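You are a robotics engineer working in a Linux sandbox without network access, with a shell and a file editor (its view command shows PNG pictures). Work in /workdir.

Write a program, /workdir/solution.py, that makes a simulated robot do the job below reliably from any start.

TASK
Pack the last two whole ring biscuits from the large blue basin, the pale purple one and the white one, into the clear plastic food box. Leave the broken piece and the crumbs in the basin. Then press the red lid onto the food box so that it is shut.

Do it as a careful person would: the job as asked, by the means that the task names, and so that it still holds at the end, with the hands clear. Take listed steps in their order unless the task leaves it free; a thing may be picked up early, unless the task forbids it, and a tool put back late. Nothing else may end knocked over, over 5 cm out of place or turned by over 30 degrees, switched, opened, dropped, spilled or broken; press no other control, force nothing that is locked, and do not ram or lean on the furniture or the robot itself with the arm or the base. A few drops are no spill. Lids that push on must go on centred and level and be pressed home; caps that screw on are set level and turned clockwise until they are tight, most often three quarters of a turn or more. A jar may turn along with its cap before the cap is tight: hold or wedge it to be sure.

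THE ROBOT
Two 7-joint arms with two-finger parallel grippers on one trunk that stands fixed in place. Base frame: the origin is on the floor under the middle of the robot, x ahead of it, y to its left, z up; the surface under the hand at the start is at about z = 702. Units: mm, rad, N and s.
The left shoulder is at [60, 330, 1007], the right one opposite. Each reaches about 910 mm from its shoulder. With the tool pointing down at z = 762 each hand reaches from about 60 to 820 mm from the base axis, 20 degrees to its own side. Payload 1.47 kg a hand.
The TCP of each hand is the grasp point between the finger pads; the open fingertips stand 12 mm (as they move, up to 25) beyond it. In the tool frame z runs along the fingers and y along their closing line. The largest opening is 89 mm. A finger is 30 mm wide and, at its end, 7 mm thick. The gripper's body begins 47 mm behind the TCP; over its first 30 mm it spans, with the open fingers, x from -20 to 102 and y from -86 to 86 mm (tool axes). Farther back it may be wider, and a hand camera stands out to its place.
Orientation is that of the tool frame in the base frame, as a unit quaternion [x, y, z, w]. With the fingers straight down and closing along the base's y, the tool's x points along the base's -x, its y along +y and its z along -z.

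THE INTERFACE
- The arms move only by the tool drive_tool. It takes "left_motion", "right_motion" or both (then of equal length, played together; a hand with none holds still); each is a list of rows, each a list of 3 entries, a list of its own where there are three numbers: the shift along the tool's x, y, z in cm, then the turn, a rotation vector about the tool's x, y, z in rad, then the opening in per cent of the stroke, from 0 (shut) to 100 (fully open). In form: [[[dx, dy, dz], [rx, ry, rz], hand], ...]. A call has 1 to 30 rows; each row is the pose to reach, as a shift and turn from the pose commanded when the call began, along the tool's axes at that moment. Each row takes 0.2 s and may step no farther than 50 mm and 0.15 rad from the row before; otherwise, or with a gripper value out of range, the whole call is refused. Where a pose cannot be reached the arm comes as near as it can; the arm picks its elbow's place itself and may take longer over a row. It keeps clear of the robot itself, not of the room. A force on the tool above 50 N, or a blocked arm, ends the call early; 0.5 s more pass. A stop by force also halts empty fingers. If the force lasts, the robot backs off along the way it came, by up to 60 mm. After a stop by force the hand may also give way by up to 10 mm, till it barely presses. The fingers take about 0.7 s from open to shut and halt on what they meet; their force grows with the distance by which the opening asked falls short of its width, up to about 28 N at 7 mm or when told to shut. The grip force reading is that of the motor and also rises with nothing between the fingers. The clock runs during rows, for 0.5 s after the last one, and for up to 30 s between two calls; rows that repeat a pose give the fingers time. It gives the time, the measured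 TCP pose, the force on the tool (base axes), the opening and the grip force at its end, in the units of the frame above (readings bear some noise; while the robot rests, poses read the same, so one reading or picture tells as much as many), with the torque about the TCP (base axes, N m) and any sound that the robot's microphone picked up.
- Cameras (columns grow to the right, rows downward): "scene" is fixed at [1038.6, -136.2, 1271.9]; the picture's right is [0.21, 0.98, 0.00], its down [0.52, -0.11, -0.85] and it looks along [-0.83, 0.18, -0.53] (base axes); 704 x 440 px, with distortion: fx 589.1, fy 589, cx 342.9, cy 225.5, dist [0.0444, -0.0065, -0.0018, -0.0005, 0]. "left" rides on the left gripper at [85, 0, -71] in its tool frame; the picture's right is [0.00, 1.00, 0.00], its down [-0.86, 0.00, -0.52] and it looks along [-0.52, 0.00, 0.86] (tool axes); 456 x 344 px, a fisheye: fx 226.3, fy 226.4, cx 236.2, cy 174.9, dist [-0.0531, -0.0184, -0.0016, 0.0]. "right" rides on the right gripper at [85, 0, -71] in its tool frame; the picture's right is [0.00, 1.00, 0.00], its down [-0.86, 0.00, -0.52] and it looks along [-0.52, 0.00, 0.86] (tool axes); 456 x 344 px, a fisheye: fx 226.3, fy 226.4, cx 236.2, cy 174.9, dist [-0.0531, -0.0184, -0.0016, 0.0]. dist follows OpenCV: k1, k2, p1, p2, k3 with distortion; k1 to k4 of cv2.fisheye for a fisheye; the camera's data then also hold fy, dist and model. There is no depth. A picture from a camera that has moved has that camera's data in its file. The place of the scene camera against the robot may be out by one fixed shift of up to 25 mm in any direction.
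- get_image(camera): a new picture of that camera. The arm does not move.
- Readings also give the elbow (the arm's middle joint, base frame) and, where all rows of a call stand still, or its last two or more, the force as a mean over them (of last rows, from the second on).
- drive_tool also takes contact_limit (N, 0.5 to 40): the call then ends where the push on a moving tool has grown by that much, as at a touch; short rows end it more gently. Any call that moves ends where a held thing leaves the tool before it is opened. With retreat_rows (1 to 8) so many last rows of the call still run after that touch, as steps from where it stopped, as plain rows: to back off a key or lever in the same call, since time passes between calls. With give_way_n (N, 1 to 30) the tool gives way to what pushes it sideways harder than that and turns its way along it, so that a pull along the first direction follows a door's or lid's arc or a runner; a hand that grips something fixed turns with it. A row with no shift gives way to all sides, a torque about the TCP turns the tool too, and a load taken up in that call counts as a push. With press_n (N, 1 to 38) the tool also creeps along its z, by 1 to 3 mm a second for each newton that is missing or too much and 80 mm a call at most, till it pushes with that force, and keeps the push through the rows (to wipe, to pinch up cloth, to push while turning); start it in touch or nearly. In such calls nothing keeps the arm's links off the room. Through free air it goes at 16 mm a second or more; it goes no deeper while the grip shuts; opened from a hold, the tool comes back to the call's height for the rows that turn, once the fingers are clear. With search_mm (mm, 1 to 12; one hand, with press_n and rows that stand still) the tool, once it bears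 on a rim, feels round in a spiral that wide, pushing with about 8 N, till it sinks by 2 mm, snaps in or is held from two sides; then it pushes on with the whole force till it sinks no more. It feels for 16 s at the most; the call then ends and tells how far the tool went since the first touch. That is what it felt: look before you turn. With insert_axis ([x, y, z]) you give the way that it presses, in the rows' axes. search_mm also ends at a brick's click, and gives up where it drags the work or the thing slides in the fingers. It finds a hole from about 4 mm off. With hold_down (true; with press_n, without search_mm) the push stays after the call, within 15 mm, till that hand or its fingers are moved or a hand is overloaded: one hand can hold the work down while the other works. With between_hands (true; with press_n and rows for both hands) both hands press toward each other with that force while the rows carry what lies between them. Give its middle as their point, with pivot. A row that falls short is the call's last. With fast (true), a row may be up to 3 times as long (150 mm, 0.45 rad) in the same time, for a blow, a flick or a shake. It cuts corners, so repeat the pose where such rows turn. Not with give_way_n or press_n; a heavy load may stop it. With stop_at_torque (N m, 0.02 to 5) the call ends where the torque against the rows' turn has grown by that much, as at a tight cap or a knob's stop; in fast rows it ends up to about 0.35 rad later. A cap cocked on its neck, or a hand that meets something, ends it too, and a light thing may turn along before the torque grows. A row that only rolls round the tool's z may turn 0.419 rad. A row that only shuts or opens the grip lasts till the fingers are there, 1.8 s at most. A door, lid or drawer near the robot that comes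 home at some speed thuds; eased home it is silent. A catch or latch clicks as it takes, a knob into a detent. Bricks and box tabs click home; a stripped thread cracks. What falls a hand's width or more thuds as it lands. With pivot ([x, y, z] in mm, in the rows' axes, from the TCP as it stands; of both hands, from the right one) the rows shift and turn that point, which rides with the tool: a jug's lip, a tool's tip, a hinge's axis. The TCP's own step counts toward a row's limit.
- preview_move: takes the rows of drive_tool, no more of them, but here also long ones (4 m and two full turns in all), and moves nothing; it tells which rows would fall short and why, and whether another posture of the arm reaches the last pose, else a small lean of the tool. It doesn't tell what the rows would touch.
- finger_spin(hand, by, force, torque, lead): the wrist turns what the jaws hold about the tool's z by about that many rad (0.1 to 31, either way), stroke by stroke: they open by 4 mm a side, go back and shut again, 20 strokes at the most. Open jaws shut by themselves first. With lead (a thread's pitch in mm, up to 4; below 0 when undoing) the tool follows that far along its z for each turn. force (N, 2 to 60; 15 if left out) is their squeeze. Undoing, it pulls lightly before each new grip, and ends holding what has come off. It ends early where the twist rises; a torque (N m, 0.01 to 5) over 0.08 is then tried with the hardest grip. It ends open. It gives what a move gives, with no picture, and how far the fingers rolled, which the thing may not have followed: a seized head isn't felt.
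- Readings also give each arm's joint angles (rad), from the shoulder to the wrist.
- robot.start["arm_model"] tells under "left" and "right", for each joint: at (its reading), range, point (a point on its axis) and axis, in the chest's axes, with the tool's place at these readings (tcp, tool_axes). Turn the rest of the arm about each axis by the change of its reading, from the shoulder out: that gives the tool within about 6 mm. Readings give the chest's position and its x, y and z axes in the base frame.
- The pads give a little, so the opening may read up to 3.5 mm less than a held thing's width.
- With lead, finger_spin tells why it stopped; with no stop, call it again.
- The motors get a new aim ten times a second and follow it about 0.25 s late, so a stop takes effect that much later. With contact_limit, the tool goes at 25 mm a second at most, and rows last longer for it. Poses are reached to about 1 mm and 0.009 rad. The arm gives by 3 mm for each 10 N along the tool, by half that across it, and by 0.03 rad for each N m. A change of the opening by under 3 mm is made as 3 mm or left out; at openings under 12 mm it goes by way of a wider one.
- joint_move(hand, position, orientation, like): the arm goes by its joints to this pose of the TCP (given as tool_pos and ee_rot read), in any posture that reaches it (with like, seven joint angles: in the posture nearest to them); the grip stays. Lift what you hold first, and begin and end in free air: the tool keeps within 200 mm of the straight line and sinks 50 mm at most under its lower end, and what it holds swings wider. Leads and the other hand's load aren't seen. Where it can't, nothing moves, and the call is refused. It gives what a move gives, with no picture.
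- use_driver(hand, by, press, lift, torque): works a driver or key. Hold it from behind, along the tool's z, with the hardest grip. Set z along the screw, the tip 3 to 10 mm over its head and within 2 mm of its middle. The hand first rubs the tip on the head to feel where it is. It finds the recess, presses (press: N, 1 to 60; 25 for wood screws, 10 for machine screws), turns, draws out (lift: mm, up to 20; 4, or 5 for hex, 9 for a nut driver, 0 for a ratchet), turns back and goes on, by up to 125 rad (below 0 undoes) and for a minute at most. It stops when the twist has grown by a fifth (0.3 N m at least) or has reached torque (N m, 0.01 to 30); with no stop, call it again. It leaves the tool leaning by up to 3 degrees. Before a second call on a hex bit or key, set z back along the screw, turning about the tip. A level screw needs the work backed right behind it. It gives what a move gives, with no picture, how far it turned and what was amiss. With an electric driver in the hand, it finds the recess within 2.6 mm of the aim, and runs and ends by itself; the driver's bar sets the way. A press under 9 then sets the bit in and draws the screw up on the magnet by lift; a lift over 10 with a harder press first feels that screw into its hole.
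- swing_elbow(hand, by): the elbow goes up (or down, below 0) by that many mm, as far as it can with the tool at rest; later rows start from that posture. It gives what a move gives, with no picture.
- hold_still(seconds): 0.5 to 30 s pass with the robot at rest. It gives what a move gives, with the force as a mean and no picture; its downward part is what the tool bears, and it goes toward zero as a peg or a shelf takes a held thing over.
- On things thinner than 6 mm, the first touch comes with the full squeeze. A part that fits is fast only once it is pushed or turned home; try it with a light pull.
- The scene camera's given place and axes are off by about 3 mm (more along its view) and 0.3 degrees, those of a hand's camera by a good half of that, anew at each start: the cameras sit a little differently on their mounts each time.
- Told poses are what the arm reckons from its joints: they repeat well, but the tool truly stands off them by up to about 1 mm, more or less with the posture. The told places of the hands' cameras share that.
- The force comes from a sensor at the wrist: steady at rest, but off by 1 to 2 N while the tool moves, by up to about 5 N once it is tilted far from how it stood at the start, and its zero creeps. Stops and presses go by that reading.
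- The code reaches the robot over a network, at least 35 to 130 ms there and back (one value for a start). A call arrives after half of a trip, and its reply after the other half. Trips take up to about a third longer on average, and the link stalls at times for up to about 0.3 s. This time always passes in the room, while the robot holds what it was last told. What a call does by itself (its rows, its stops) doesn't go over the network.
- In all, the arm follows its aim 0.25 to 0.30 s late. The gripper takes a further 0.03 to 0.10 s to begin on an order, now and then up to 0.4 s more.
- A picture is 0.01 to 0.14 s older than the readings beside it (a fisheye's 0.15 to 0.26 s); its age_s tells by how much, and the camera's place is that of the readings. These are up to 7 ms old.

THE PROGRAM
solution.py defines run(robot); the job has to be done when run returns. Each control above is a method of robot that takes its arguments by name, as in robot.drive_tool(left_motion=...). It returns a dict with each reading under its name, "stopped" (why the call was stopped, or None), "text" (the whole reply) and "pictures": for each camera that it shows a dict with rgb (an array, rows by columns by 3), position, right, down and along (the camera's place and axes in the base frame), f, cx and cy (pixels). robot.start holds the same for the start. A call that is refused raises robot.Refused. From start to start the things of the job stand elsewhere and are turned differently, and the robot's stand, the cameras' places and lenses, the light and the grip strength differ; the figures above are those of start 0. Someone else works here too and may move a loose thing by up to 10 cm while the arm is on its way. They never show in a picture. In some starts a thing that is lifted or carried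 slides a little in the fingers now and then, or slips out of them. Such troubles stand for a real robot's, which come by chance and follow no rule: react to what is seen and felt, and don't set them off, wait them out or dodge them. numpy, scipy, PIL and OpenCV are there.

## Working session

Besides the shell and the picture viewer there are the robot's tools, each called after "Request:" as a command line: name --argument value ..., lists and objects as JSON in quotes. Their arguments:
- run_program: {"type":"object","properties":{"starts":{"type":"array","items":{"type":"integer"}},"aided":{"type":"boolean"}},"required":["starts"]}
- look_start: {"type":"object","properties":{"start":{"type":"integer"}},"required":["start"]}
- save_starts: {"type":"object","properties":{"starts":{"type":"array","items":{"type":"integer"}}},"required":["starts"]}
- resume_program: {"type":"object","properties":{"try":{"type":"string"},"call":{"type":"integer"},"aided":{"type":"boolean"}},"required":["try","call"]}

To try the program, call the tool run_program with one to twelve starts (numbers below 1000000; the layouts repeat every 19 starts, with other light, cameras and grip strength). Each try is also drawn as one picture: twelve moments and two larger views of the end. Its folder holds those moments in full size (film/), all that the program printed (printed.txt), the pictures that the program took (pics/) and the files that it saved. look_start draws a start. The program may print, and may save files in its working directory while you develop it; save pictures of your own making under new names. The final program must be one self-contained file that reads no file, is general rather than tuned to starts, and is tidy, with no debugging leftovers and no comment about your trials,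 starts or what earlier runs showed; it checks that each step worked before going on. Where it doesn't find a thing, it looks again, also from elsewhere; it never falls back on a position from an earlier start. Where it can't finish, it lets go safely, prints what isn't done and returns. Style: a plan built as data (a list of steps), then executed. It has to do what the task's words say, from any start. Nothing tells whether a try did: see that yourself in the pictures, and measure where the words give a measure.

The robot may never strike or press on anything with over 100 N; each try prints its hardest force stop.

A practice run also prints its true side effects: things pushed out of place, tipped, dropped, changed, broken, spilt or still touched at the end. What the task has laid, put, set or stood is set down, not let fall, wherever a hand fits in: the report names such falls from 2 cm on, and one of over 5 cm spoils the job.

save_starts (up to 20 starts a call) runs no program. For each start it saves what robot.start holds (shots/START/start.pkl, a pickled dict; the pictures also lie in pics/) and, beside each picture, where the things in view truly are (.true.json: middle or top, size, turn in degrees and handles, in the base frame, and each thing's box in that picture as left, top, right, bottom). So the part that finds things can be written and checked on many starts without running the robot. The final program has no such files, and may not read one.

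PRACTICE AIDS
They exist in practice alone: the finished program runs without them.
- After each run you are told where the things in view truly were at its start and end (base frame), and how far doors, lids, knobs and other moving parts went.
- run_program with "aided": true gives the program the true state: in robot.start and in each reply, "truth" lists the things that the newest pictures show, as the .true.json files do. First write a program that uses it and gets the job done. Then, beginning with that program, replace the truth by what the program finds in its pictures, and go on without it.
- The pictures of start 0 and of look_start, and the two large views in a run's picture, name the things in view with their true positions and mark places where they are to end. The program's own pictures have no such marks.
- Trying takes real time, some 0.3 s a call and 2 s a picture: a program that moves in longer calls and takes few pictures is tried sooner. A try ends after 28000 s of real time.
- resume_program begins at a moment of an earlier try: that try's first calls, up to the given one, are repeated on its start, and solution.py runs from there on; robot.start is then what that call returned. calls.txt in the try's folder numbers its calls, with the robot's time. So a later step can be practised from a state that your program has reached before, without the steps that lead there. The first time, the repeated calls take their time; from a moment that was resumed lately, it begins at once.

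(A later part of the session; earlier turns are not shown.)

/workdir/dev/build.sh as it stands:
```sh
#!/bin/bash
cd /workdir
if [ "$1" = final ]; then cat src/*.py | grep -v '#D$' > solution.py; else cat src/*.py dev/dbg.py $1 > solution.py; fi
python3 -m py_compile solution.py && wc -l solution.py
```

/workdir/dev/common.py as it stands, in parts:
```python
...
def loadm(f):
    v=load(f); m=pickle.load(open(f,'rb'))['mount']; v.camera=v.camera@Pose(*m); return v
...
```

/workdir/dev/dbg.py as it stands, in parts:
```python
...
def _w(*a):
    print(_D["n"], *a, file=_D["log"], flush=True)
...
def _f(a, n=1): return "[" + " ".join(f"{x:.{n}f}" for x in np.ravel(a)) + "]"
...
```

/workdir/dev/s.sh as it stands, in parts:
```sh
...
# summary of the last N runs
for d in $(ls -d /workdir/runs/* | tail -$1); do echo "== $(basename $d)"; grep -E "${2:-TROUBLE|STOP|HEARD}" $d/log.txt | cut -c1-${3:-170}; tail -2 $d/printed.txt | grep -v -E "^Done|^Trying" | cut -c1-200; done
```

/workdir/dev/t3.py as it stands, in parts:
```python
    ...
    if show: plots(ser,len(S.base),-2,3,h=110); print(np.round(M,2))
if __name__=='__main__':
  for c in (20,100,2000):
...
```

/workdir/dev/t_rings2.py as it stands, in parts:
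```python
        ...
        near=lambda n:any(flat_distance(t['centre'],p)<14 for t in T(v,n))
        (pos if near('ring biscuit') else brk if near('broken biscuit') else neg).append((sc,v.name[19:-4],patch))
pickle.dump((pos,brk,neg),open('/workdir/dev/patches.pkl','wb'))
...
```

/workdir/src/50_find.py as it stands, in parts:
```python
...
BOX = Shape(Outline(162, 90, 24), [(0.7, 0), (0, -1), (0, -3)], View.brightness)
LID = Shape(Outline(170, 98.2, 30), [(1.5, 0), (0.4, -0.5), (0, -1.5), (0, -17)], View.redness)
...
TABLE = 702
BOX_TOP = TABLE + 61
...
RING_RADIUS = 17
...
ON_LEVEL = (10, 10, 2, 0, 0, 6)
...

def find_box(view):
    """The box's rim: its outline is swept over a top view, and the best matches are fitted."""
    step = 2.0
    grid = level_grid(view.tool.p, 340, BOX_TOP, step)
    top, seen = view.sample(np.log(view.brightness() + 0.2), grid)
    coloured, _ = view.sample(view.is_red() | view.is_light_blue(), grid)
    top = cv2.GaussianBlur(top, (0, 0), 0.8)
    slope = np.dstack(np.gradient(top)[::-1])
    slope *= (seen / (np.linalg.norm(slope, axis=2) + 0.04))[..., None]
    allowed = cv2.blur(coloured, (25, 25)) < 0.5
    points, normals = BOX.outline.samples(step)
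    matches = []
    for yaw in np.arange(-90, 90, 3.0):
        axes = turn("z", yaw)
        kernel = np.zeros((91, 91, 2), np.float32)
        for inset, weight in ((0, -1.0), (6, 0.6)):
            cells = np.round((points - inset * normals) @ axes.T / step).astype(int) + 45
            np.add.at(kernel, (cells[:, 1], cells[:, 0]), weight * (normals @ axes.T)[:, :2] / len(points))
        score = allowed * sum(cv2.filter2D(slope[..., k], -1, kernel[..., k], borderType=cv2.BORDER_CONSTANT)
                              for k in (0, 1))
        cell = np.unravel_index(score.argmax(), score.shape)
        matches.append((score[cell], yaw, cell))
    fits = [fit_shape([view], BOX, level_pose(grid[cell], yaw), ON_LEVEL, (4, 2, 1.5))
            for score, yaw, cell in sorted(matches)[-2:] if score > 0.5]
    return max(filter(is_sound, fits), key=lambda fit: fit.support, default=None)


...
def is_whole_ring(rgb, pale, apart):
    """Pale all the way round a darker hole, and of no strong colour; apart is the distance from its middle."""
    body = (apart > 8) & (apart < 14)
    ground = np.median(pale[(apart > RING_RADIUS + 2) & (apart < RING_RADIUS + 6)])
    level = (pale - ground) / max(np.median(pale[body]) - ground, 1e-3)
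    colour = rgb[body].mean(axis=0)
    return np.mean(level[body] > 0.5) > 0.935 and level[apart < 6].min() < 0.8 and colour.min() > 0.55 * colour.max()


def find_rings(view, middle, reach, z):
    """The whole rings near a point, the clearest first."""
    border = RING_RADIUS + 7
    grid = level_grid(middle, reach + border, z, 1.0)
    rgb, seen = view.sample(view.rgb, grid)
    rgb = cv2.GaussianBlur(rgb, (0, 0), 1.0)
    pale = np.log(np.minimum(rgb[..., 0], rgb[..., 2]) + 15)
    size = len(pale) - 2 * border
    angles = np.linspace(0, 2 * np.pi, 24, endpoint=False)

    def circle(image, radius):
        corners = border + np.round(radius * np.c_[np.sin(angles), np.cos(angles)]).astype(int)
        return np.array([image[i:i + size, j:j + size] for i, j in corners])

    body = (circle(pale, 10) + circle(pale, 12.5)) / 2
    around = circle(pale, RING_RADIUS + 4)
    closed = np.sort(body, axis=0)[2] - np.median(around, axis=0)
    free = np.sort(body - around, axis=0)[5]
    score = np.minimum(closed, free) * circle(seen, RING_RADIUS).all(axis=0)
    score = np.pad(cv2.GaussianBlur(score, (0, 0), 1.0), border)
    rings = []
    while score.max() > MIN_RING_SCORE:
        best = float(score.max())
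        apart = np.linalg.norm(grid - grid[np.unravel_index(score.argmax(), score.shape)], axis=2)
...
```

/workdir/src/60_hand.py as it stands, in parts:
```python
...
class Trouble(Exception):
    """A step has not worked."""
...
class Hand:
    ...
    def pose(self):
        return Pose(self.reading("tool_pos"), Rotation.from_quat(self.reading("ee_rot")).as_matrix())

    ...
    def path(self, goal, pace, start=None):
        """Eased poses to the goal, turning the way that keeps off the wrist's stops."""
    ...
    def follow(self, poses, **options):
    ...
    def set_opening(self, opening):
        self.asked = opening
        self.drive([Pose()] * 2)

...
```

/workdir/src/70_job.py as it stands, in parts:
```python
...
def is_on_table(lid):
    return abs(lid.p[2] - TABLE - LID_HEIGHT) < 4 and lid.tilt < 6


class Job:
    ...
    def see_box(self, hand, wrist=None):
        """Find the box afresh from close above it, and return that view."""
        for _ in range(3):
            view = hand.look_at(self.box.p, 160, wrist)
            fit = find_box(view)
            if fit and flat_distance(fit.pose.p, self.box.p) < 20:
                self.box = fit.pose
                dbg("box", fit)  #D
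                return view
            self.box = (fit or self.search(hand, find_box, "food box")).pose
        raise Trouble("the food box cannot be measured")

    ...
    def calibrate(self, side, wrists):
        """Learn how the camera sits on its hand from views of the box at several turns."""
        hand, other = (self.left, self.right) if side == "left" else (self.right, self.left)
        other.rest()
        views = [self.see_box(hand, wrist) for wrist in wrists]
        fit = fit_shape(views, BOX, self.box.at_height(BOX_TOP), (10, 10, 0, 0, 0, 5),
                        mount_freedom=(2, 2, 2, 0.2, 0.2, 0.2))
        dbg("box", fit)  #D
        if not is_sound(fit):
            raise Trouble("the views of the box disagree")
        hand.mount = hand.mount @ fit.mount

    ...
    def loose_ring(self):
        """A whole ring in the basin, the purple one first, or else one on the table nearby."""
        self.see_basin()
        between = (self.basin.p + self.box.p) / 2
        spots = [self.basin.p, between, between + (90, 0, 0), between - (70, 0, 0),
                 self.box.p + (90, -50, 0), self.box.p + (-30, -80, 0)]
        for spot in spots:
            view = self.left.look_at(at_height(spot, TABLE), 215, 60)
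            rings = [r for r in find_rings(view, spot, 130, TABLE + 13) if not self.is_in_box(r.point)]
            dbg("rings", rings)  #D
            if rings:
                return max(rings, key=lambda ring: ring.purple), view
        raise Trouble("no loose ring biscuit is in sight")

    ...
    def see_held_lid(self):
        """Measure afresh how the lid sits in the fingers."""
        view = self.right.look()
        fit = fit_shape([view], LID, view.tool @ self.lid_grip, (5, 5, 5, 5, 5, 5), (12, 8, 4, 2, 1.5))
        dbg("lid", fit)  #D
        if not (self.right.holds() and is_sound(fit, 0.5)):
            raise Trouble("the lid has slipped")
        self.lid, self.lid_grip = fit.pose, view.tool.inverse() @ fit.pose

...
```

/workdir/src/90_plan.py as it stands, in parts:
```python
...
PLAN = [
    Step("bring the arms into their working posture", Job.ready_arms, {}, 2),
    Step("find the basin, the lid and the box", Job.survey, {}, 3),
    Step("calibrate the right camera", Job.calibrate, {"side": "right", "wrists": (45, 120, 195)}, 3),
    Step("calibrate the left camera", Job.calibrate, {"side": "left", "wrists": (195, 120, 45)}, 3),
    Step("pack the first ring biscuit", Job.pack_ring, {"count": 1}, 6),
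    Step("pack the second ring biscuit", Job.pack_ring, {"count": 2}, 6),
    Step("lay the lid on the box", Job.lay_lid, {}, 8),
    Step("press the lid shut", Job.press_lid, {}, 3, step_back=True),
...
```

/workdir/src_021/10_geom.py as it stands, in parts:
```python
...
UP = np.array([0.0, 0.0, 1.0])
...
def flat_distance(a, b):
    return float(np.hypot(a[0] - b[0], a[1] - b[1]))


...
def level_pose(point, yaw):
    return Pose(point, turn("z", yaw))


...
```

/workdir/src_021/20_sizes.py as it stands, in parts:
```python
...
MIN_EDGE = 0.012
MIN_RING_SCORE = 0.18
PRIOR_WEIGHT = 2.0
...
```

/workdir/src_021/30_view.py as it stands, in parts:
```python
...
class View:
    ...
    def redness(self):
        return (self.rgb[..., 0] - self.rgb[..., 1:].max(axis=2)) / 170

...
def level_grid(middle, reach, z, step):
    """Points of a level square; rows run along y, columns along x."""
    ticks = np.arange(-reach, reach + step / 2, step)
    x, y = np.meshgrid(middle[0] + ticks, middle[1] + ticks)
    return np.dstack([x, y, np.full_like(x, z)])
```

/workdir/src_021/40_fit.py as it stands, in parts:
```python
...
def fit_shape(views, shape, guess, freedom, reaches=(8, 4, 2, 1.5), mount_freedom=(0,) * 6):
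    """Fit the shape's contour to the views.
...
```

```bash
cd /workdir && python3 - <<'EOF'
def sub(path, old, new, count=1):
    s = open(path).read()
    assert old in s, (path, old)
    open(path, "w").write(s.replace(old, new, count))
sub("src/30_view.py","return (self.rgb[..., 0] - self.rgb[..., 1:].max(axis=2)) / 170","return np.maximum(self.rgb[..., 0] - self.rgb[..., 1:].max(axis=2), 0) / 170")
sub("src/70_job.py","mount_freedom=(2, 2, 2, 0.2","mount_freedom=(2, 2, 4, 0.2")
sub("src/50_find.py",'''def find_box(view):
    """The box's rim: its outline is swept over a top view, and the best matches are fitted."""
    step = 2.0
    grid = level_grid(view.tool.p, 340, BOX_TOP, step)''','''def likely_boxes(view, z):
    """The two poses at which the box's rim best matches a top view at that height."""
    step = 2.0
    grid = level_grid(view.tool.p, 340, z, step)''')
sub("src/50_find.py",'''    fits = [fit_shape([view], BOX, level_pose(grid[cell], yaw), ON_LEVEL, (4, 2, 1.5))
            for score, yaw, cell in sorted(matches)[-2:] if score > 0.5]
    return max(filter(is_sound, fits), key=lambda fit: fit.support, default=None)
''','''    return [level_pose(grid[cell], yaw) for score, yaw, cell in sorted(matches)[-2:] if score > 0.45]


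def find_box(view):
    for z in (BOX_TOP, BOX_TOP - 6, BOX_TOP + 6):
        fits = [fit_shape([view], BOX, guess, ON_LEVEL, (4, 2, 1.5)) for guess in likely_boxes(view, z)]
        if any(map(is_sound, fits)):
            return max(filter(is_sound, fits), key=lambda fit: fit.support)
    return None
''')
EOF
cat > dev/t_all.py <<'EOF'
from dev.common import *
import re,sys
def tagged(tag,pat=('029','034','021')):
    for p in pat:
        for d in sorted(glob.glob(f'/workdir/runs/{p}_*')):
            for l in open(d+'/log.txt'):
                w=l.split()
                if len(w)>1 and w[1]==tag and os.path.exists(f'{d}/v{int(w[0]):03d}.pkl') and 'mount' not in l: yield f'{d}/v{int(w[0]):03d}.pkl',l
def test_rings(fr,pat=('029','034','021')):
    for tag in ('rings','packed'):
        err=[];sc=[]
        for f,l in tagged(tag,pat):
            v=loadm(f); ts=T(v,'ring biscuit')
            if tag=='packed': m=np.array(T(v,'food box')[0]['centre']); reach=80
            elif v.tool.p[2]>800: m=v.tool((15,0,0)); reach=130
            else: m=np.array(min(ts,key=lambda t:flat_distance(t['centre'],v.tool.p))['centre']); reach=14
            rs=fr(v,m,reach,TABLE+13.5)
            for r in rs:
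                d=min([flat_distance(r.point,t['centre']) for t in ts],default=99)
                if d>4.5: print('FALSE',v.name,r,d)
                else: err.append(d); sc.append(r.score)
            for t in ts:
                if flat_distance(t['centre'],m)<min(reach,90) and not any(flat_distance(r.point,t['centre'])<6 for r in rs): print('MISS',v.name,t['centre'])
        print(tag,len(err),np.percentile(err,[50,90,100]).round(2),np.percentile(sc,[0,5,50]).round(2))
if __name__=='__main__':
    import inspect
    src=open('/workdir/src/50_find.py').read(); src=src[src.index('def find_rings'):]
    for k in (0,0.5,1.0):
        exec(src.replace("pale = np.log(np.minimum(rgb[..., 0], rgb[..., 2]) + 15)",f"R_,B_=np.log(rgb[...,0]+15),np.log(rgb[...,2]+15); pale=np.minimum(R_,B_)-{k}*np.maximum(B_-R_-0.1,0)"))
        print('k',k); test_rings(find_rings)
EOF
time python3 -m dev.t_all
```

```text
k 0
FALSE /workdir/runs/021_start5/v106.pkl Ring(point=array([572.47581052,  73.17776821, 715.49998652]), score=0.5692930221557617, purple=1.0109354257583618) 5.291301543093258
FALSE /workdir/runs/021_start5/v112.pkl Ring(point=array([579.58676026,  72.3675939 , 715.50000723]), score=0.44239485263824463, purple=1.0115771293640137) 12.14279158295297
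FALSE /workdir/runs/021_start5/v115.pkl Ring(point=array([566.35338314,  84.99157053, 715.49999014]), score=0.5686259269714355, purple=1.0111559629440308) 9.14109882333077
FALSE /workdir/runs/021_start5/v118.pkl Ring(point=array([577.98293443,  86.45592171, 715.49997842]), score=0.5342626571655273, purple=1.0114840269088745) 14.456323133998357
FALSE /workdir/runs/021_start5/v130.pkl Ring(point=array([572.87360049,  73.31138004, 715.50001076]), score=0.560118556022644, purple=1.0111809968948364) 5.566027221360725
FALSE /workdir/runs/021_start5/v136.pkl Ring(point=array([579.74858873,  72.26451205, 715.5000261 ]), score=0.4298987090587616, purple=1.010754108428955) 12.328146957496372
FALSE /workdir/runs/021_start5/v139.pkl Ring(point=array([566.18118953,  85.0628985 , 715.49997338]), score=0.5684264302253723, purple=1.0127512216567993) 9.243603229648095
FALSE /workdir/runs/021_start5/v142.pkl Ring(point=array([578.09733114,  86.16981053, 715.50005738]), score=0.5330379009246826, purple=1.0119400024414062) 14.3311249454664
FALSE /workdir/runs/021_start5/v154.pkl Ring(point=array([572.53196951,  73.46441889, 715.50002079]), score=0.5698455572128296, purple=1.0115116834640503) 5.193064527076848
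FALSE /workdir/runs/021_start5/v160.pkl Ring(point=array([579.53891101,  72.43032663, 715.49999234]), score=0.4509545862674713, purple=1.0109660625457764) 12.078453344599529
FALSE /workdir/runs/021_start5/v163.pkl Ring(point=array([566.51271905,  84.58197699, 715.49999268]), score=0.5795239806175232, purple=1.0107505321502686) 8.709898599775627
FALSE /workdir/runs/021_start5/v166.pkl Ring(point=array([577.89456261,  86.32361632, 715.4999875 ]), score=0.5174554586410522, purple=1.010858416557312) 14.29963017867466
FALSE /workdir/runs/021_start5/v178.pkl Ring(point=array([572.61025195,  73.28133415, 715.49999656]), score=0.575342059135437, purple=1.0121194124221802) 5.352155363796741
FALSE /workdir/runs/021_start5/v184.pkl Ring(point=array([580.22834729,  72.11204274, 715.49994626]), score=0.46162450313568115, purple=1.0109745264053345) 12.831550534357287
FALSE /workdir/runs/021_start5/v187.pkl Ring(point=array([566.17159977,  84.74719445, 715.49995866]), score=0.576079785823822, purple=1.010967493057251) 8.936244073586625
FALSE /workdir/runs/021_start5/v190.pkl Ring(point=array([578.19352806,  86.15138397, 715.5000281 ]), score=0.5353307127952576, purple=1.0107905864715576) 14.386056122925524
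rings 142 [1.5  2.44 3.07] [0.21 0.27 0.67]
FALSE /workdir/runs/021_start5/v094.pkl Ring(point=array([567.14789777,  81.75114875, 715.50004079]), score=0.45450523495674133, purple=1.0115281343460083) 5.813930696569264
FALSE /workdir/runs/021_start5/v097.pkl Ring(point=array([567.60866672,  81.70423122, 715.49996435]), score=0.435735821723938, purple=1.011163592338562) 5.717638979756525
FALSE /workdir/runs/021_start5/v121.pkl Ring(point=array([572.25869174,  79.51881441, 715.49997188]), score=0.5503841042518616, purple=1.012101173400879) 5.524356088642087
FALSE /workdir/runs/021_start5/v145.pkl Ring(point=array([572.37647094,  79.15821425, 715.50000565]), score=0.5504858493804932, purple=1.0116033554077148) 5.397019095048978
FALSE /workdir/runs/021_start5/v169.pkl Ring(point=array([572.56470096,  79.36636956, 715.50004862]), score=0.5547782182693481, purple=1.0112824440002441) 5.6717668227303815
packed 103 [1.51 2.28 3.3 ] [0.31 0.33 0.45]
k 0.5
FALSE /workdir/runs/021_start5/v106.pkl Ring(point=array([572.47581052,  73.17776821, 715.49998652]), score=0.5692930221557617, purple=1.0109354257583618) 5.291301543093258
FALSE /workdir/runs/021_start5/v112.pkl Ring(point=array([579.58676026,  72.3675939 , 715.50000723]), score=0.44239485263824463, purple=1.0115771293640137) 12.14279158295297
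FALSE /workdir/runs/021_start5/v115.pkl Ring(point=array([566.35338314,  84.99157053, 715.49999014]), score=0.5686259269714355, purple=1.0111559629440308) 9.14109882333077
FALSE /workdir/runs/021_start5/v118.pkl Ring(point=array([577.98293443,  86.45592171, 715.49997842]), score=0.5342626571655273, purple=1.0114840269088745) 14.456323133998357
FALSE /workdir/runs/021_start5/v130.pkl Ring(point=array([572.87360049,  73.31138004, 715.50001076]), score=0.560118556022644, purple=1.0111809968948364) 5.566027221360725
FALSE /workdir/runs/021_start5/v136.pkl Ring(point=array([579.74858873,  72.26451205, 715.5000261 ]), score=0.4298987090587616, purple=1.010754108428955) 12.328146957496372
FALSE /workdir/runs/021_start5/v139.pkl Ring(point=array([566.18118953,  85.0628985 , 715.49997338]), score=0.5684264302253723, purple=1.0127512216567993) 9.243603229648095
FALSE /workdir/runs/021_start5/v142.pkl Ring(point=array([578.09733114,  86.16981053, 715.50005738]), score=0.5330379009246826, purple=1.0119400024414062) 14.3311249454664
FALSE /workdir/runs/021_start5/v154.pkl Ring(point=array([572.53196951,  73.46441889, 715.50002079]), score=0.5698455572128296, purple=1.0115116834640503) 5.193064527076848
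FALSE /workdir/runs/021_start5/v160.pkl Ring(point=array([579.53891101,  72.43032663, 715.49999234]), score=0.4509545862674713, purple=1.0109660625457764) 12.078453344599529
FALSE /workdir/runs/021_start5/v163.pkl Ring(point=array([566.51271905,  84.58197699, 715.49999268]), score=0.5795239806175232, purple=1.0107505321502686) 8.709898599775627
FALSE /workdir/runs/021_start5/v166.pkl Ring(point=array([577.89456261,  86.32361632, 715.4999875 ]), score=0.5174554586410522, purple=1.010858416557312) 14.29963017867466
FALSE /workdir/runs/021_start5/v178.pkl Ring(point=array([572.61025195,  73.28133415, 715.49999656]), score=0.575342059135437, purple=1.0121194124221802) 5.352155363796741
FALSE /workdir/runs/021_start5/v184.pkl Ring(point=array([580.22834729,  72.11204274, 715.49994626]), score=0.46162450313568115, purple=1.0109745264053345) 12.831550534357287
FALSE /workdir/runs/021_start5/v187.pkl Ring(point=array([566.17159977,  84.74719445, 715.49995866]), score=0.576079785823822, purple=1.010967493057251) 8.936244073586625
FALSE /workdir/runs/021_start5/v190.pkl Ring(point=array([578.19352806,  86.15138397, 715.5000281 ]), score=0.5353307127952576, purple=1.0107905864715576) 14.386056122925524
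rings 142 [1.34 2.34 2.67] [0.34 0.41 1.  ]
FALSE /workdir/runs/021_start5/v094.pkl Ring(point=array([567.14789777,  81.75114875, 715.50004079]), score=0.45450523495674133, purple=1.0115281343460083) 5.813930696569264
FALSE /workdir/runs/021_start5/v097.pkl Ring(point=array([567.60866672,  81.70423122, 715.49996435]), score=0.435735821723938, purple=1.011163592338562) 5.717638979756525
FALSE /workdir/runs/021_start5/v121.pkl Ring(point=array([572.25869174,  79.51881441, 715.49997188]), score=0.5503841042518616, purple=1.012101173400879) 5.524356088642087
FALSE /workdir/runs/021_start5/v145.pkl Ring(point=array([572.37647094,  79.15821425, 715.50000565]), score=0.5504858493804932, purple=1.0116033554077148) 5.397019095048978
FALSE /workdir/runs/021_start5/v169.pkl Ring(point=array([572.56470096,  79.36636956, 715.50004862]), score=0.5547782182693481, purple=1.0112824440002441) 5.6717668227303815
packed 103 [1.51 2.28 3.3 ] [0.31 0.33 0.45]
k 1.0
FALSE /workdir/runs/034_start100/v071.pkl Ring(point=array([492.32090222, 293.7334119 , 715.49999465]), score=1.069236159324646, purple=1.0351778268814087) 61.1074193880133
FALSE /workdir/runs/034_start104/v039.pkl Ring(point=array([678.91788779, 130.29687845, 715.49999377]), score=0.19398677349090576, purple=0.9900739192962646) 134.0646219294317
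FALSE /workdir/runs/021_start5/v106.pkl Ring(point=array([572.47581052,  73.17776821, 715.49998652]), score=0.5692930221557617, purple=1.0109354257583618) 5.291301543093258
FALSE /workdir/runs/021_start5/v112.pkl Ring(point=array([579.58676026,  72.3675939 , 715.50000723]), score=0.44239485263824463, purple=1.0115771293640137) 12.14279158295297
FALSE /workdir/runs/021_start5/v115.pkl Ring(point=array([566.35338314,  84.99157053, 715.49999014]), score=0.5686259269714355, purple=1.0111559629440308) 9.14109882333077
FALSE /workdir/runs/021_start5/v118.pkl Ring(point=array([577.98293443,  86.45592171, 715.49997842]), score=0.5342626571655273, purple=1.0114840269088745) 14.456323133998357
FALSE /workdir/runs/021_start5/v130.pkl Ring(point=array([572.87360049,  73.31138004, 715.50001076]), score=0.560118556022644, purple=1.0111809968948364) 5.566027221360725
FALSE /workdir/runs/021_start5/v136.pkl Ring(point=array([579.74858873,  72.26451205, 715.5000261 ]), score=0.4298987090587616, purple=1.010754108428955) 12.328146957496372
FALSE /workdir/runs/021_start5/v139.pkl Ring(point=array([566.18118953,  85.0628985 , 715.49997338]), score=0.5684264302253723, purple=1.0127512216567993) 9.243603229648095
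FALSE /workdir/runs/021_start5/v142.pkl Ring(point=array([578.09733114,  86.16981053, 715.50005738]), score=0.5330379009246826, purple=1.0119400024414062) 14.3311249454664
FALSE /workdir/runs/021_start5/v154.pkl Ring(point=array([572.53196951,  73.46441889, 715.50002079]), score=0.5698455572128296, purple=1.0115116834640503) 5.193064527076848
FALSE /workdir/runs/021_start5/v160.pkl Ring(point=array([579.53891101,  72.43032663, 715.49999234]), score=0.4509545862674713, purple=1.0109660625457764) 12.078453344599529
FALSE /workdir/runs/021_start5/v163.pkl Ring(point=array([566.51271905,  84.58197699, 715.49999268]), score=0.5795239806175232, purple=1.0107505321502686) 8.709898599775627
FALSE /workdir/runs/021_start5/v166.pkl Ring(point=array([577.89456261,  86.32361632, 715.4999875 ]), score=0.5174554586410522, purple=1.010858416557312) 14.29963017867466
FALSE /workdir/runs/021_start5/v178.pkl Ring(point=array([572.61025195,  73.28133415, 715.49999656]), score=0.575342059135437, purple=1.0121194124221802) 5.352155363796741
FALSE /workdir/runs/021_start5/v184.pkl Ring(point=array([580.22834729,  72.11204274, 715.49994626]), score=0.46162450313568115, purple=1.0109745264053345) 12.831550534357287
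FALSE /workdir/runs/021_start5/v187.pkl Ring(point=array([566.17159977,  84.74719445, 715.49995866]), score=0.576079785823822, purple=1.010967493057251) 8.936244073586625
FALSE /workdir/runs/021_start5/v190.pkl Ring(point=array([578.19352806,  86.15138397, 715.5000281 ]), score=0.5353307127952576, purple=1.0107905864715576) 14.386056122925524
rings 142 [1.21 2.14 2.67] [0.39 0.54 1.34]
FALSE /workdir/runs/021_start5/v094.pkl Ring(point=array([567.14789777,  81.75114875, 715.50004079]), score=0.45450523495674133, purple=1.0115281343460083) 5.813930696569264
FALSE /workdir/runs/021_start5/v097.pkl Ring(point=array([567.60866672,  81.70423122, 715.49996435]), score=0.435735821723938, purple=1.011163592338562) 5.717638979756525
FALSE /workdir/runs/021_start5/v121.pkl Ring(point=array([572.25869174,  79.51881441, 715.49997188]), score=0.5503841042518616, purple=1.012101173400879) 5.524356088642087
FALSE /workdir/runs/021_start5/v145.pkl Ring(point=array([572.37647094,  79.15821425, 715.50000565]), score=0.5504858493804932, purple=1.0116033554077148) 5.397019095048978
FALSE /workdir/runs/021_start5/v169.pkl Ring(point=array([572.56470096,  79.36636956, 715.50004862]), score=0.5547782182693481, purple=1.0112824440002441) 5.6717668227303815
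packed 103 [1.51 2.28 3.3 ] [0.31 0.33 0.45]
real	0m23.789s
user	0m22.179s
sys	0m1.636s
```

```bash
cd /workdir && cat > dev/t7.py <<'EOF'
from dev.t_all import *
src=open('/workdir/src/50_find.py').read(); src=src[src.index('def find_rings'):]
REC=[]
def is_whole_ring(rgb,pale,apart):
    res=[]
    for p in (pale,np.log(np.minimum(rgb[...,0],rgb[...,2])+15)):
        body = (apart > 8) & (apart < 14)
        ground = np.median(p[(apart > RING_RADIUS + 2) & (apart < RING_RADIUS + 6)])
        level = (p - ground) / max(np.median(p[body]) - ground, 1e-3)
        res+=[np.mean(level[body]>0.5),level[apart<6].min(),np.mean(level[(apart>12)&(apart<15.5)]>0.5)]
    c=np.unravel_index(apart.argmin(),apart.shape)
    REC.append((res,rgb[c[0]-23:c[0]+24,c[1]-23:c[1]+24]))
    return True
exec(src.replace("pale = np.log(np.minimum(rgb[..., 0], rgb[..., 2]) + 15)",f"R_,B_=np.log(rgb[...,0]+15),np.log(rgb[...,2]+15); pale=np.minimum(R_,B_)-0.5*np.maximum(B_-R_-0.1,0)"))
G={}
for tag in ('rings','packed'):
  for f,l in tagged(tag):
    if '021_start5' in f or '021_start3' in f: continue
    v=loadm(f); REC.clear()
    rs=find_rings(v,v.tool((15,0,0)),130 if v.tool.p[2]>800 and tag=='rings' else 60,TABLE+13.5)
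    for r,(res,im) in zip(rs,REC):
        d=lambda n:min([flat_distance(r.point,t['centre']) for t in T(v,n)],default=99)
        kind='whole' if d('ring biscuit')<6 else 'broken' if d('broken biscuit')<25 else 'other'
        G.setdefault((kind,tag,v.tool.p[2]>800),[]).append(([r.score]+res,im))
np.set_printoptions(linewidth=200,suppress=True)
ims=[]
for k in sorted(G):
    a=np.array([x[0] for x in G[k]]); print(k,len(a)); print('  min',a.min(0).round(2)); print('  max',a.max(0).round(2))
    o=np.argsort(a[:,4]*(1 if k[0]=='whole' else -1))[:10]
    ims+=[cv2.resize(bgr(G[k][i][1]),(110,110)) for i in o]+[np.zeros((110,110,3),np.uint8)]*(10-len(o))
out(ims,10)
EOF
python3 -m dev.t7
```

```text
('broken', 'rings', np.True_) 48
  min [ 0.54  0.8  -0.17  0.79  0.77 -0.27  0.76]
  max [ 0.78  0.92 -0.    0.91  0.85 -0.02  0.85]
('other', 'rings', np.False_) 3
  min [0.18 0.93 1.06 0.71 0.94 1.07 0.72]
  max [0.19 0.99 1.16 0.84 0.99 1.17 0.85]
('other', 'rings', np.True_) 41
  min [0.18 0.78 0.63 0.56 0.65 0.17 0.34]
  max [0.24 0.94 1.04 0.74 0.84 1.08 0.66]
('whole', 'packed', np.True_) 96
  min [ 0.31  0.99 -1.09  0.87  0.99 -1.09  0.87]
  max [0.66 1.   0.25 0.99 1.   0.25 0.99]
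('whole', 'rings', np.False_) 62
  min [ 0.34  1.   -1.56  0.89  0.97 -2.54  0.82]
  max [1.37 1.   0.45 1.   1.   0.25 1.  ]
('whole', 'rings', np.True_) 72
  min [ 0.65  1.   -0.82  0.96  1.   -1.3   0.93]
  max [1.36 1.   0.6  1.   1.   0.42 1.  ]
```

View /workdir/dev/a.jpg

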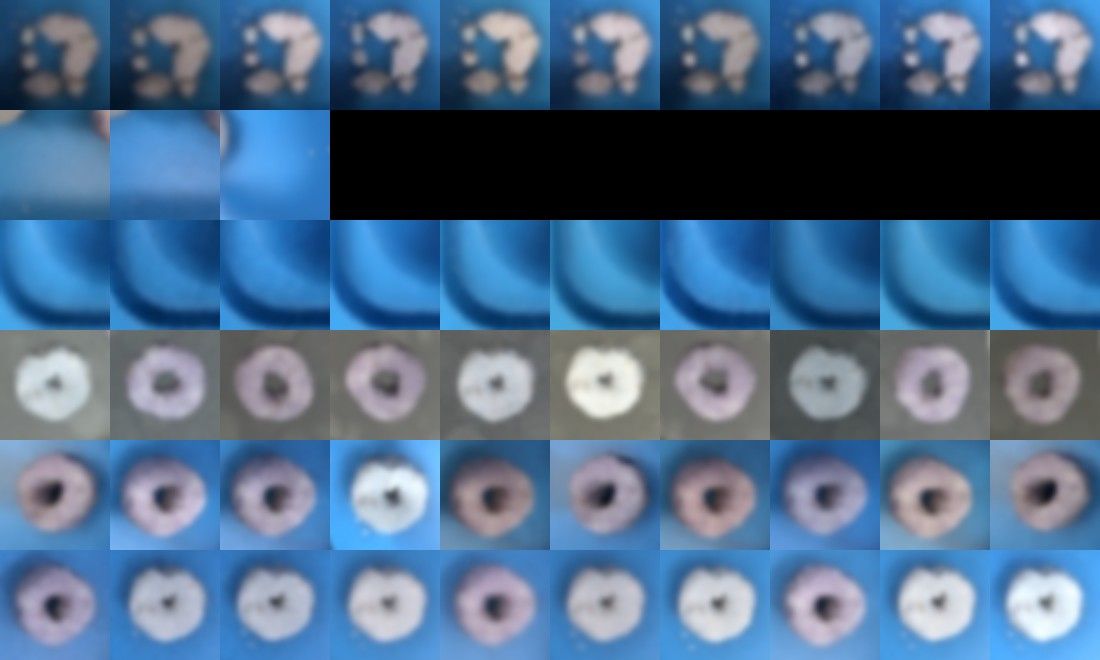

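```bash
cd /workdir && python3 - <<'EOF'
def sub(path, old, new, count=1):
    s = open(path).read()
    assert old in s, (path, old)
    open(path, "w").write(s.replace(old, new, count))
F="src/50_find.py"
sub(F,'''    pale = np.log(np.minimum(rgb[..., 0], rgb[..., 2]) + 15)
''','''    red, blue = np.log(rgb[..., 0] + 15), np.log(rgb[..., 2] + 15)
    pale = np.minimum(red, blue)
    icing = pale - 0.5 * np.maximum(blue - red - 0.1, 0)
''')
sub(F,"(circle(pale, 10) + circle(pale, 12.5)) / 2","(circle(icing, 10) + circle(icing, 12.5)) / 2")
sub(F,"around = circle(pale,","around = circle(icing,")
sub(F,"> 0.935 and","> 0.925 and")
sub("src/20_sizes.py","MIN_RING_SCORE = 0.18","MIN_RING_SCORE = 0.2")
sub("src/70_job.py",'''        fit = fit_shape([view], LID, view.tool @ self.lid_grip, (5, 5, 5, 5, 5, 5), (12, 8, 4, 2, 1.5))
''','''        fit = max((fit_shape([view], LID, view.tool @ self.lid_grip, (5,) * 6, reaches)
                   for reaches in [(4, 2, 1.5), (12, 8, 4, 2, 1.5), (24, 16, 12, 8, 4, 2, 1.5)]),
                  key=lambda fit: fit.support)
''')
EOF
cat > dev/t8.py <<'EOF'
from dev.t_all import *
test_rings(find_rings,('029','034'))
# lid fits: single views, started from the logged pose, compared with truth
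E={}
for f,l in tagged('lid',('029','034')):
    v=loadm(f); t=T(v,'lid')[0]
    if t['tilt']>10: continue
    g=level_pose(np.array(t['centre'])+8.5*UP,t['yaw'])
    fit=max((fit_shape([v],LID,g,(5,)*6,r) for r in [(4,2,1.5),(12,8,4,2,1.5),(24,16,12,8,4,2,1.5)]),key=lambda f:f.support)
    k='held' if v.tool.p[2]-t['centre'][2]<40 else 'near' if v.tool.p[2]-t['centre'][2]<80 else 'far'
    E.setdefault(k,[]).append([*(fit.pose.p-g.p),fit.pose.tilt-t['tilt'],fit.support])
for k,a in E.items(): a=np.array(a); print(k,len(a),a.mean(0).round(2),a.min(0).round(2),a.max(0).round(2))
for f in ['runs/034_start105/v030.pkl','runs/034_start105/v024.pkl']:
    b=find_box(loadm(f)); print(b.pose.p,b.support)
EOF
time python3 -m dev.t8
```

```text
rings 90 [1.37 2.35 2.63] [0.34 0.41 1.08]
packed 72 [1.63 2.3  3.3 ] [0.31 0.33 0.45]
far 67 [ 0.27  0.24 -0.07  0.66  1.  ] [-1.27 -1.21 -1.74  0.11  0.99] [1.93 2.57 0.71 1.38 1.  ]
near 31 [0.49 0.1  0.28 0.68 1.  ] [-0.81 -1.05 -0.26  0.33  0.99] [2.3  2.28 0.56 1.03 1.  ]
held 75 [ 0.36  0.47 -0.45 -0.01  0.99] [-0.91 -1.38 -1.53 -1.16  0.92] [2.14 3.33 0.77 0.94 1.  ]
[546.23394407  24.47250187 755.31125345] 0.8974358974358975
[542.67951399  25.63500334 755.59009456] 0.8717948717948718
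real	0m24.644s
user	0m24.324s
sys	0m0.307s
```

```bash
cd /workdir && sed -i 's/Job.lay_lid, {}, 8)/Job.lay_lid, {}, 12)/' src/90_plan.py && cat > dev/x_drop.py <<'EOF'

del PLAN[3:6]
_carry = Job.carry_lid
_go = Hand.go_through
_S = dict(n=0, on=False, rng=None)
def carry(self, goal):
    if _S["rng"] is None: _S["rng"] = np.random.RandomState(int(abs(self.box.p[0] * 100)))
    _S["on"] = _S["n"] < 3 and goal is not self.lid_home and is_on_table(self.lid)
    try: _carry(self, goal)
    finally: _S["on"] = False
def go(self, poses, **o):
    if not _S["on"]: return _go(self, poses, **o)
    _S["n"] += 1
    first = next(k for k, p in enumerate(poses) if p.p[2] > poses[0].p[2] + 35)
    k = _S["rng"].randint(first, len(poses) - 2)
    _w("INJECT", k, len(poses), _f(poses[k].p))
    self.follow(poses[:k])
    self.asked = 14.5
    self.follow(poses[k:k + 3])
    self.set_opening(20); self.set_opening(0)
    raise Trouble("injected")
Job.carry_lid = carry; Hand.go_through = go
EOF
dev/build.sh dev/x_drop.py
```

```text
1159 solution.py
```

Request:
run_program --starts '[0,2,6,8,11,15]' --aided true

```text
start 0: the program ran to its end; ended at 192 s after 121 calls; force stops 0; side effects: none; picture: runs/035_start0/film.png
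truly, at the start (base frame, mm): ring biscuit middle [595.0, 160.0, 712.0], turned -90.0 degrees; food box middle [458.0, -56.0, 732.0], turned -17.0 degrees; ring biscuit middle [535.0, 150.0, 711.0], turned -90.0 degrees; large serving basin middle [550.0, 160.0, 743.0], turned -90.0 degrees; icing crumb middle [486.0, 209.0, 708.0], turned -92.0 degrees; icing crumb middle [481.0, 199.0, 707.0], turned -92.0 degrees; broken biscuit middle [498.0, 192.0, 709.0], turned -92.0 degrees; icing crumb middle [502.0, 210.0, 708.0], turned -93.0 degrees; icing crumb middle [495.0, 165.0, 707.0], turned -92.0 degrees; lid middle [550.0, -230.0, 720.0], turned -90.0 degrees; taped biscuit carton middle [856.0, 161.0, 822.0], turned -88.0 degrees
truly, at the end (base frame, mm): ring biscuit middle [595.0, 160.0, 712.0], turned -90.0 degrees; food box middle [460.0, -55.0, 732.0], turned -17.0 degrees; ring biscuit middle [535.0, 150.0, 711.0], turned -90.0 degrees; icing crumb middle [486.0, 209.0, 708.0], turned -92.0 degrees; icing crumb middle [502.0, 210.0, 708.0], turned -93.0 degrees; icing crumb middle [481.0, 199.0, 707.0], turned -92.0 degrees; broken biscuit middle [498.0, 192.0, 709.0], turned -92.0 degrees; large serving basin middle [550.0, 160.0, 743.0], turned -90.0 degrees; icing crumb middle [495.0, 165.0, 707.0], turned -92.0 degrees; lid middle [460.0, -55.0, 761.0], turned -17.0 degrees; serving spoon middle [551.0, 696.0, 718.0], turned -89.0 degrees
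Trying to lay the lid on the box: injected
Trying to lay the lid on the box: injected
Done: both ring biscuits are in the food box, and its lid has snapped shut.

start 2: the program ran to its end; ended at 209 s after 140 calls; force stops 0; side effects: none; picture: runs/035_start2/film.png
truly, at the start (base frame, mm): ring biscuit middle [645.0, 210.0, 712.0], turned -90.0 degrees; food box middle [539.0, 14.0, 732.0], turned -156.0 degrees; ring biscuit middle [585.0, 200.0, 711.0], turned -90.0 degrees; lid middle [600.0, -180.0, 720.0], turned -90.0 degrees; large serving basin middle [600.0, 210.0, 743.0], turned -90.0 degrees; icing crumb middle [536.0, 259.0, 708.0], turned -92.0 degrees; broken biscuit middle [548.0, 242.0, 709.0], turned -92.0 degrees; icing crumb middle [552.0, 260.0, 708.0], turned -93.0 degrees; icing crumb middle [545.0, 215.0, 707.0], turned -92.0 degrees
truly, at the end (base frame, mm): ring biscuit middle [645.0, 210.0, 712.0], turned -90.0 degrees; food box middle [542.0, 14.0, 732.0], turned -157.0 degrees; ring biscuit middle [585.0, 200.0, 711.0], turned -90.0 degrees; icing crumb middle [536.0, 259.0, 708.0], turned -92.0 degrees; icing crumb middle [552.0, 260.0, 708.0], turned -93.0 degrees; broken biscuit middle [548.0, 242.0, 709.0], turned -92.0 degrees; large serving basin middle [600.0, 210.0, 743.0], turned -90.0 degrees; icing crumb middle [545.0, 215.0, 707.0], turned -92.0 degrees; lid middle [542.0, 14.0, 761.0], turned -157.0 degrees; tongs middle [575.0, -690.0, 717.0], turned 2.0 degrees
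Trying to lay the lid on the box: injected
Trying to lay the lid on the box: injected
Trying to lay the lid on the box: injected
Done: both ring biscuits are in the food box, and its lid has snapped shut.

start 6: the program ran to its end; ended at 314 s after 178 calls; force stops 0; side effects: none; picture: runs/035_start6/film.png
truly, at the start (base frame, mm): ring biscuit middle [595.0, 260.0, 712.0], turned -90.0 degrees; food box middle [432.0, 98.0, 732.0], turned -6.0 degrees; ring biscuit middle [535.0, 250.0, 711.0], turned -90.0 degrees; large serving basin middle [550.0, 260.0, 743.0], turned -90.0 degrees; icing crumb middle [486.0, 310.0, 708.0], turned -92.0 degrees; icing crumb middle [502.0, 310.0, 708.0], turned -93.0 degrees; broken biscuit middle [498.0, 292.0, 709.0], turned -92.0 degrees; icing crumb middle [495.0, 265.0, 707.0], turned -92.0 degrees; lid middle [550.0, -130.0, 720.0], turned -90.0 degrees; taped biscuit carton middle [856.0, 261.0, 822.0], turned -88.0 degrees
truly, at the end (base frame, mm): ring biscuit middle [595.0, 260.0, 712.0], turned -90.0 degrees; food box middle [430.0, 104.0, 732.0], turned -11.0 degrees; ring biscuit middle [535.0, 250.0, 711.0], turned -90.0 degrees; large serving basin middle [550.0, 260.0, 743.0], turned -90.0 degrees; icing crumb middle [486.0, 310.0, 708.0], turned -92.0 degrees; icing crumb middle [502.0, 310.0, 708.0], turned -93.0 degrees; broken biscuit middle [498.0, 292.0, 709.0], turned -92.0 degrees; icing crumb middle [495.0, 265.0, 707.0], turned -92.0 degrees; tongs middle [526.0, -640.0, 717.0], turned 2.0 degrees; lid middle [429.0, 42.0, 745.0], turned -7.0 degrees
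Trying to lay the lid on the box: injected
Trying to lay the lid on the box: injected
Trying to lay the lid on the box: injected
Trying to lay the lid on the box: stopped in row 25 (right hand): the force on the tool changed by as much as was asked; the commanded pose now lies on the row's line, as far along as the tool got
Trying to lay the lid on the box: stopped in row 25 (right hand): the force on the tool changed by as much as was asked; the commanded pose now lies on the row's line, as far along as the tool got
Trying to lay the lid on the box: stopped in row 24 (right hand): the force on the tool changed by as much as was asked; the commanded pose now lies on the row's line, as far along as the tool got
Trying to lay the lid on the box: stopped in row 24 (right hand): the force on the tool changed by as much as was asked; the commanded pose now lies on the row's line, as far along as the tool got
Trying to lay the lid on the box: stopped in row 25 (right hand): the force on the tool changed by as much as was asked; the commanded pose now lies on the row's line, as far along as the tool got
Trying to lay the lid on the box: stopped in row 25 (right hand): the force on the tool changed by as much as was asked; the commanded pose now lies on the row's line, as far along as the tool got
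Trying to lay the lid on the box: stopped in row 25 (right hand): the force on the tool changed by as much as was asked; the commanded pose now lies on the row's line, as far along as the tool got
Trying to lay the lid on the box: stopped in row 25 (right hand): the force on the tool changed by as much as was asked; the commanded pose now lies on the row's line, as far along as the tool got
Trying to lay the lid on the box: stopped in row 25 (right hand): the force on the tool changed by as much as was asked; the commanded pose now lies on the row's line, as far along as the tool got
Not done: lay the lid on the box; press the lid shut

start 8: the program ran to its end; ended at 138 s after 89 calls; force stops 0; side effects: none; picture: runs/035_start8/film.png
truly, at the start (base frame, mm): ring biscuit middle [545.0, 260.0, 712.0], turned -90.0 degrees; food box middle [467.0, 53.0, 732.0], turned -95.0 degrees; ring biscuit middle [485.0, 250.0, 711.0], turned -90.0 degrees; lid middle [500.0, -130.0, 720.0], turned -90.0 degrees; large serving basin middle [500.0, 260.0, 743.0], turned -90.0 degrees; icing crumb middle [445.0, 265.0, 707.0], turned -92.0 degrees; broken biscuit middle [448.0, 292.0, 709.0], turned -92.0 degrees; icing crumb middle [430.0, 289.0, 707.0], turned -92.0 degrees; icing crumb middle [436.0, 310.0, 708.0], turned -92.0 degrees; icing crumb middle [452.0, 310.0, 708.0], turned -93.0 degrees; taped biscuit carton middle [806.0, 261.0, 822.0], turned -88.0 degrees
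truly, at the end (base frame, mm): ring biscuit middle [545.0, 260.0, 712.0], turned -90.0 degrees; food box middle [467.0, 54.0, 732.0], turned -95.0 degrees; ring biscuit middle [485.0, 250.0, 711.0], turned -90.0 degrees; large serving basin middle [500.0, 260.0, 743.0], turned -90.0 degrees; icing crumb middle [436.0, 310.0, 708.0], turned -92.0 degrees; icing crumb middle [452.0, 310.0, 708.0], turned -93.0 degrees; broken biscuit middle [448.0, 292.0, 709.0], turned -92.0 degrees; icing crumb middle [430.0, 289.0, 707.0], turned -92.0 degrees; icing crumb middle [445.0, 265.0, 707.0], turned -92.0 degrees; tongs middle [476.0, -640.0, 717.0], turned 2.0 degrees; lid middle [467.0, 54.0, 763.0], turned -95.0 degrees; taped biscuit carton middle [806.0, 261.0, 822.0], turned -88.0 degrees
Trying to lay the lid on the box: injected
Done: both ring biscuits are in the food box, and its lid has snapped shut.

start 11: the program ran to its end; ended at 144 s after 91 calls; force stops 0; side effects: none; picture: runs/035_start11/film.png
truly, at the start (base frame, mm): ring biscuit middle [645.0, 210.0, 712.0], turned -90.0 degrees; food box middle [528.0, 8.0, 732.0], turned 136.0 degrees; ring biscuit middle [585.0, 200.0, 711.0], turned -90.0 degrees; large serving basin middle [600.0, 210.0, 743.0], turned -90.0 degrees; icing crumb middle [545.0, 215.0, 707.0], turned -92.0 degrees; broken biscuit middle [548.0, 242.0, 709.0], turned -92.0 degrees; icing crumb middle [536.0, 259.0, 708.0], turned -92.0 degrees; icing crumb middle [552.0, 260.0, 708.0], turned -93.0 degrees; lid middle [600.0, -180.0, 720.0], turned -90.0 degrees
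truly, at the end (base frame, mm): ring biscuit middle [645.0, 210.0, 712.0], turned -90.0 degrees; food box middle [529.0, 8.0, 732.0], turned 136.0 degrees; ring biscuit middle [585.0, 200.0, 711.0], turned -90.0 degrees; icing crumb middle [536.0, 259.0, 708.0], turned -92.0 degrees; icing crumb middle [552.0, 260.0, 708.0], turned -93.0 degrees; broken biscuit middle [548.0, 242.0, 709.0], turned -92.0 degrees; large serving basin middle [600.0, 210.0, 743.0], turned -90.0 degrees; icing crumb middle [545.0, 215.0, 707.0], turned -92.0 degrees; lid middle [529.0, 8.0, 761.0], turned -44.0 degrees; tongs middle [575.0, -690.0, 717.0], turned 2.0 degrees
Trying to lay the lid on the box: injected
Done: both ring biscuits are in the food box, and its lid has snapped shut.

start 15: the program ran to its end; ended at 183 s after 116 calls; force stops 0; side effects: none; picture: runs/035_start15/film.png
truly, at the start (base frame, mm): ring biscuit middle [595.0, 260.0, 712.0], turned -90.0 degrees; food box middle [448.0, 59.0, 732.0], turned -40.0 degrees; ring biscuit middle [535.0, 250.0, 711.0], turned -90.0 degrees; large serving basin middle [550.0, 260.0, 743.0], turned -90.0 degrees; icing crumb middle [495.0, 265.0, 707.0], turned -92.0 degrees; broken biscuit middle [498.0, 292.0, 709.0], turned -92.0 degrees; icing crumb middle [486.0, 310.0, 708.0], turned -92.0 degrees; icing crumb middle [502.0, 310.0, 708.0], turned -93.0 degrees; lid middle [550.0, -130.0, 720.0], turned -90.0 degrees
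truly, at the end (base frame, mm): ring biscuit middle [595.0, 260.0, 712.0], turned -90.0 degrees; food box middle [448.0, 59.0, 732.0], turned -40.0 degrees; ring biscuit middle [535.0, 250.0, 711.0], turned -90.0 degrees; large serving basin middle [550.0, 260.0, 743.0], turned -90.0 degrees; icing crumb middle [486.0, 310.0, 708.0], turned -92.0 degrees; icing crumb middle [502.0, 310.0, 708.0], turned -93.0 degrees; broken biscuit middle [498.0, 292.0, 709.0], turned -92.0 degrees; icing crumb middle [495.0, 265.0, 707.0], turned -92.0 degrees; lid middle [448.0, 59.0, 761.0], turned -40.0 degrees; tongs middle [526.0, -640.0, 717.0], turned 2.0 degrees
Trying to lay the lid on the box: injected
Trying to lay the lid on the box: injected
Done: both ring biscuits are in the food box, and its lid has snapped shut.
```

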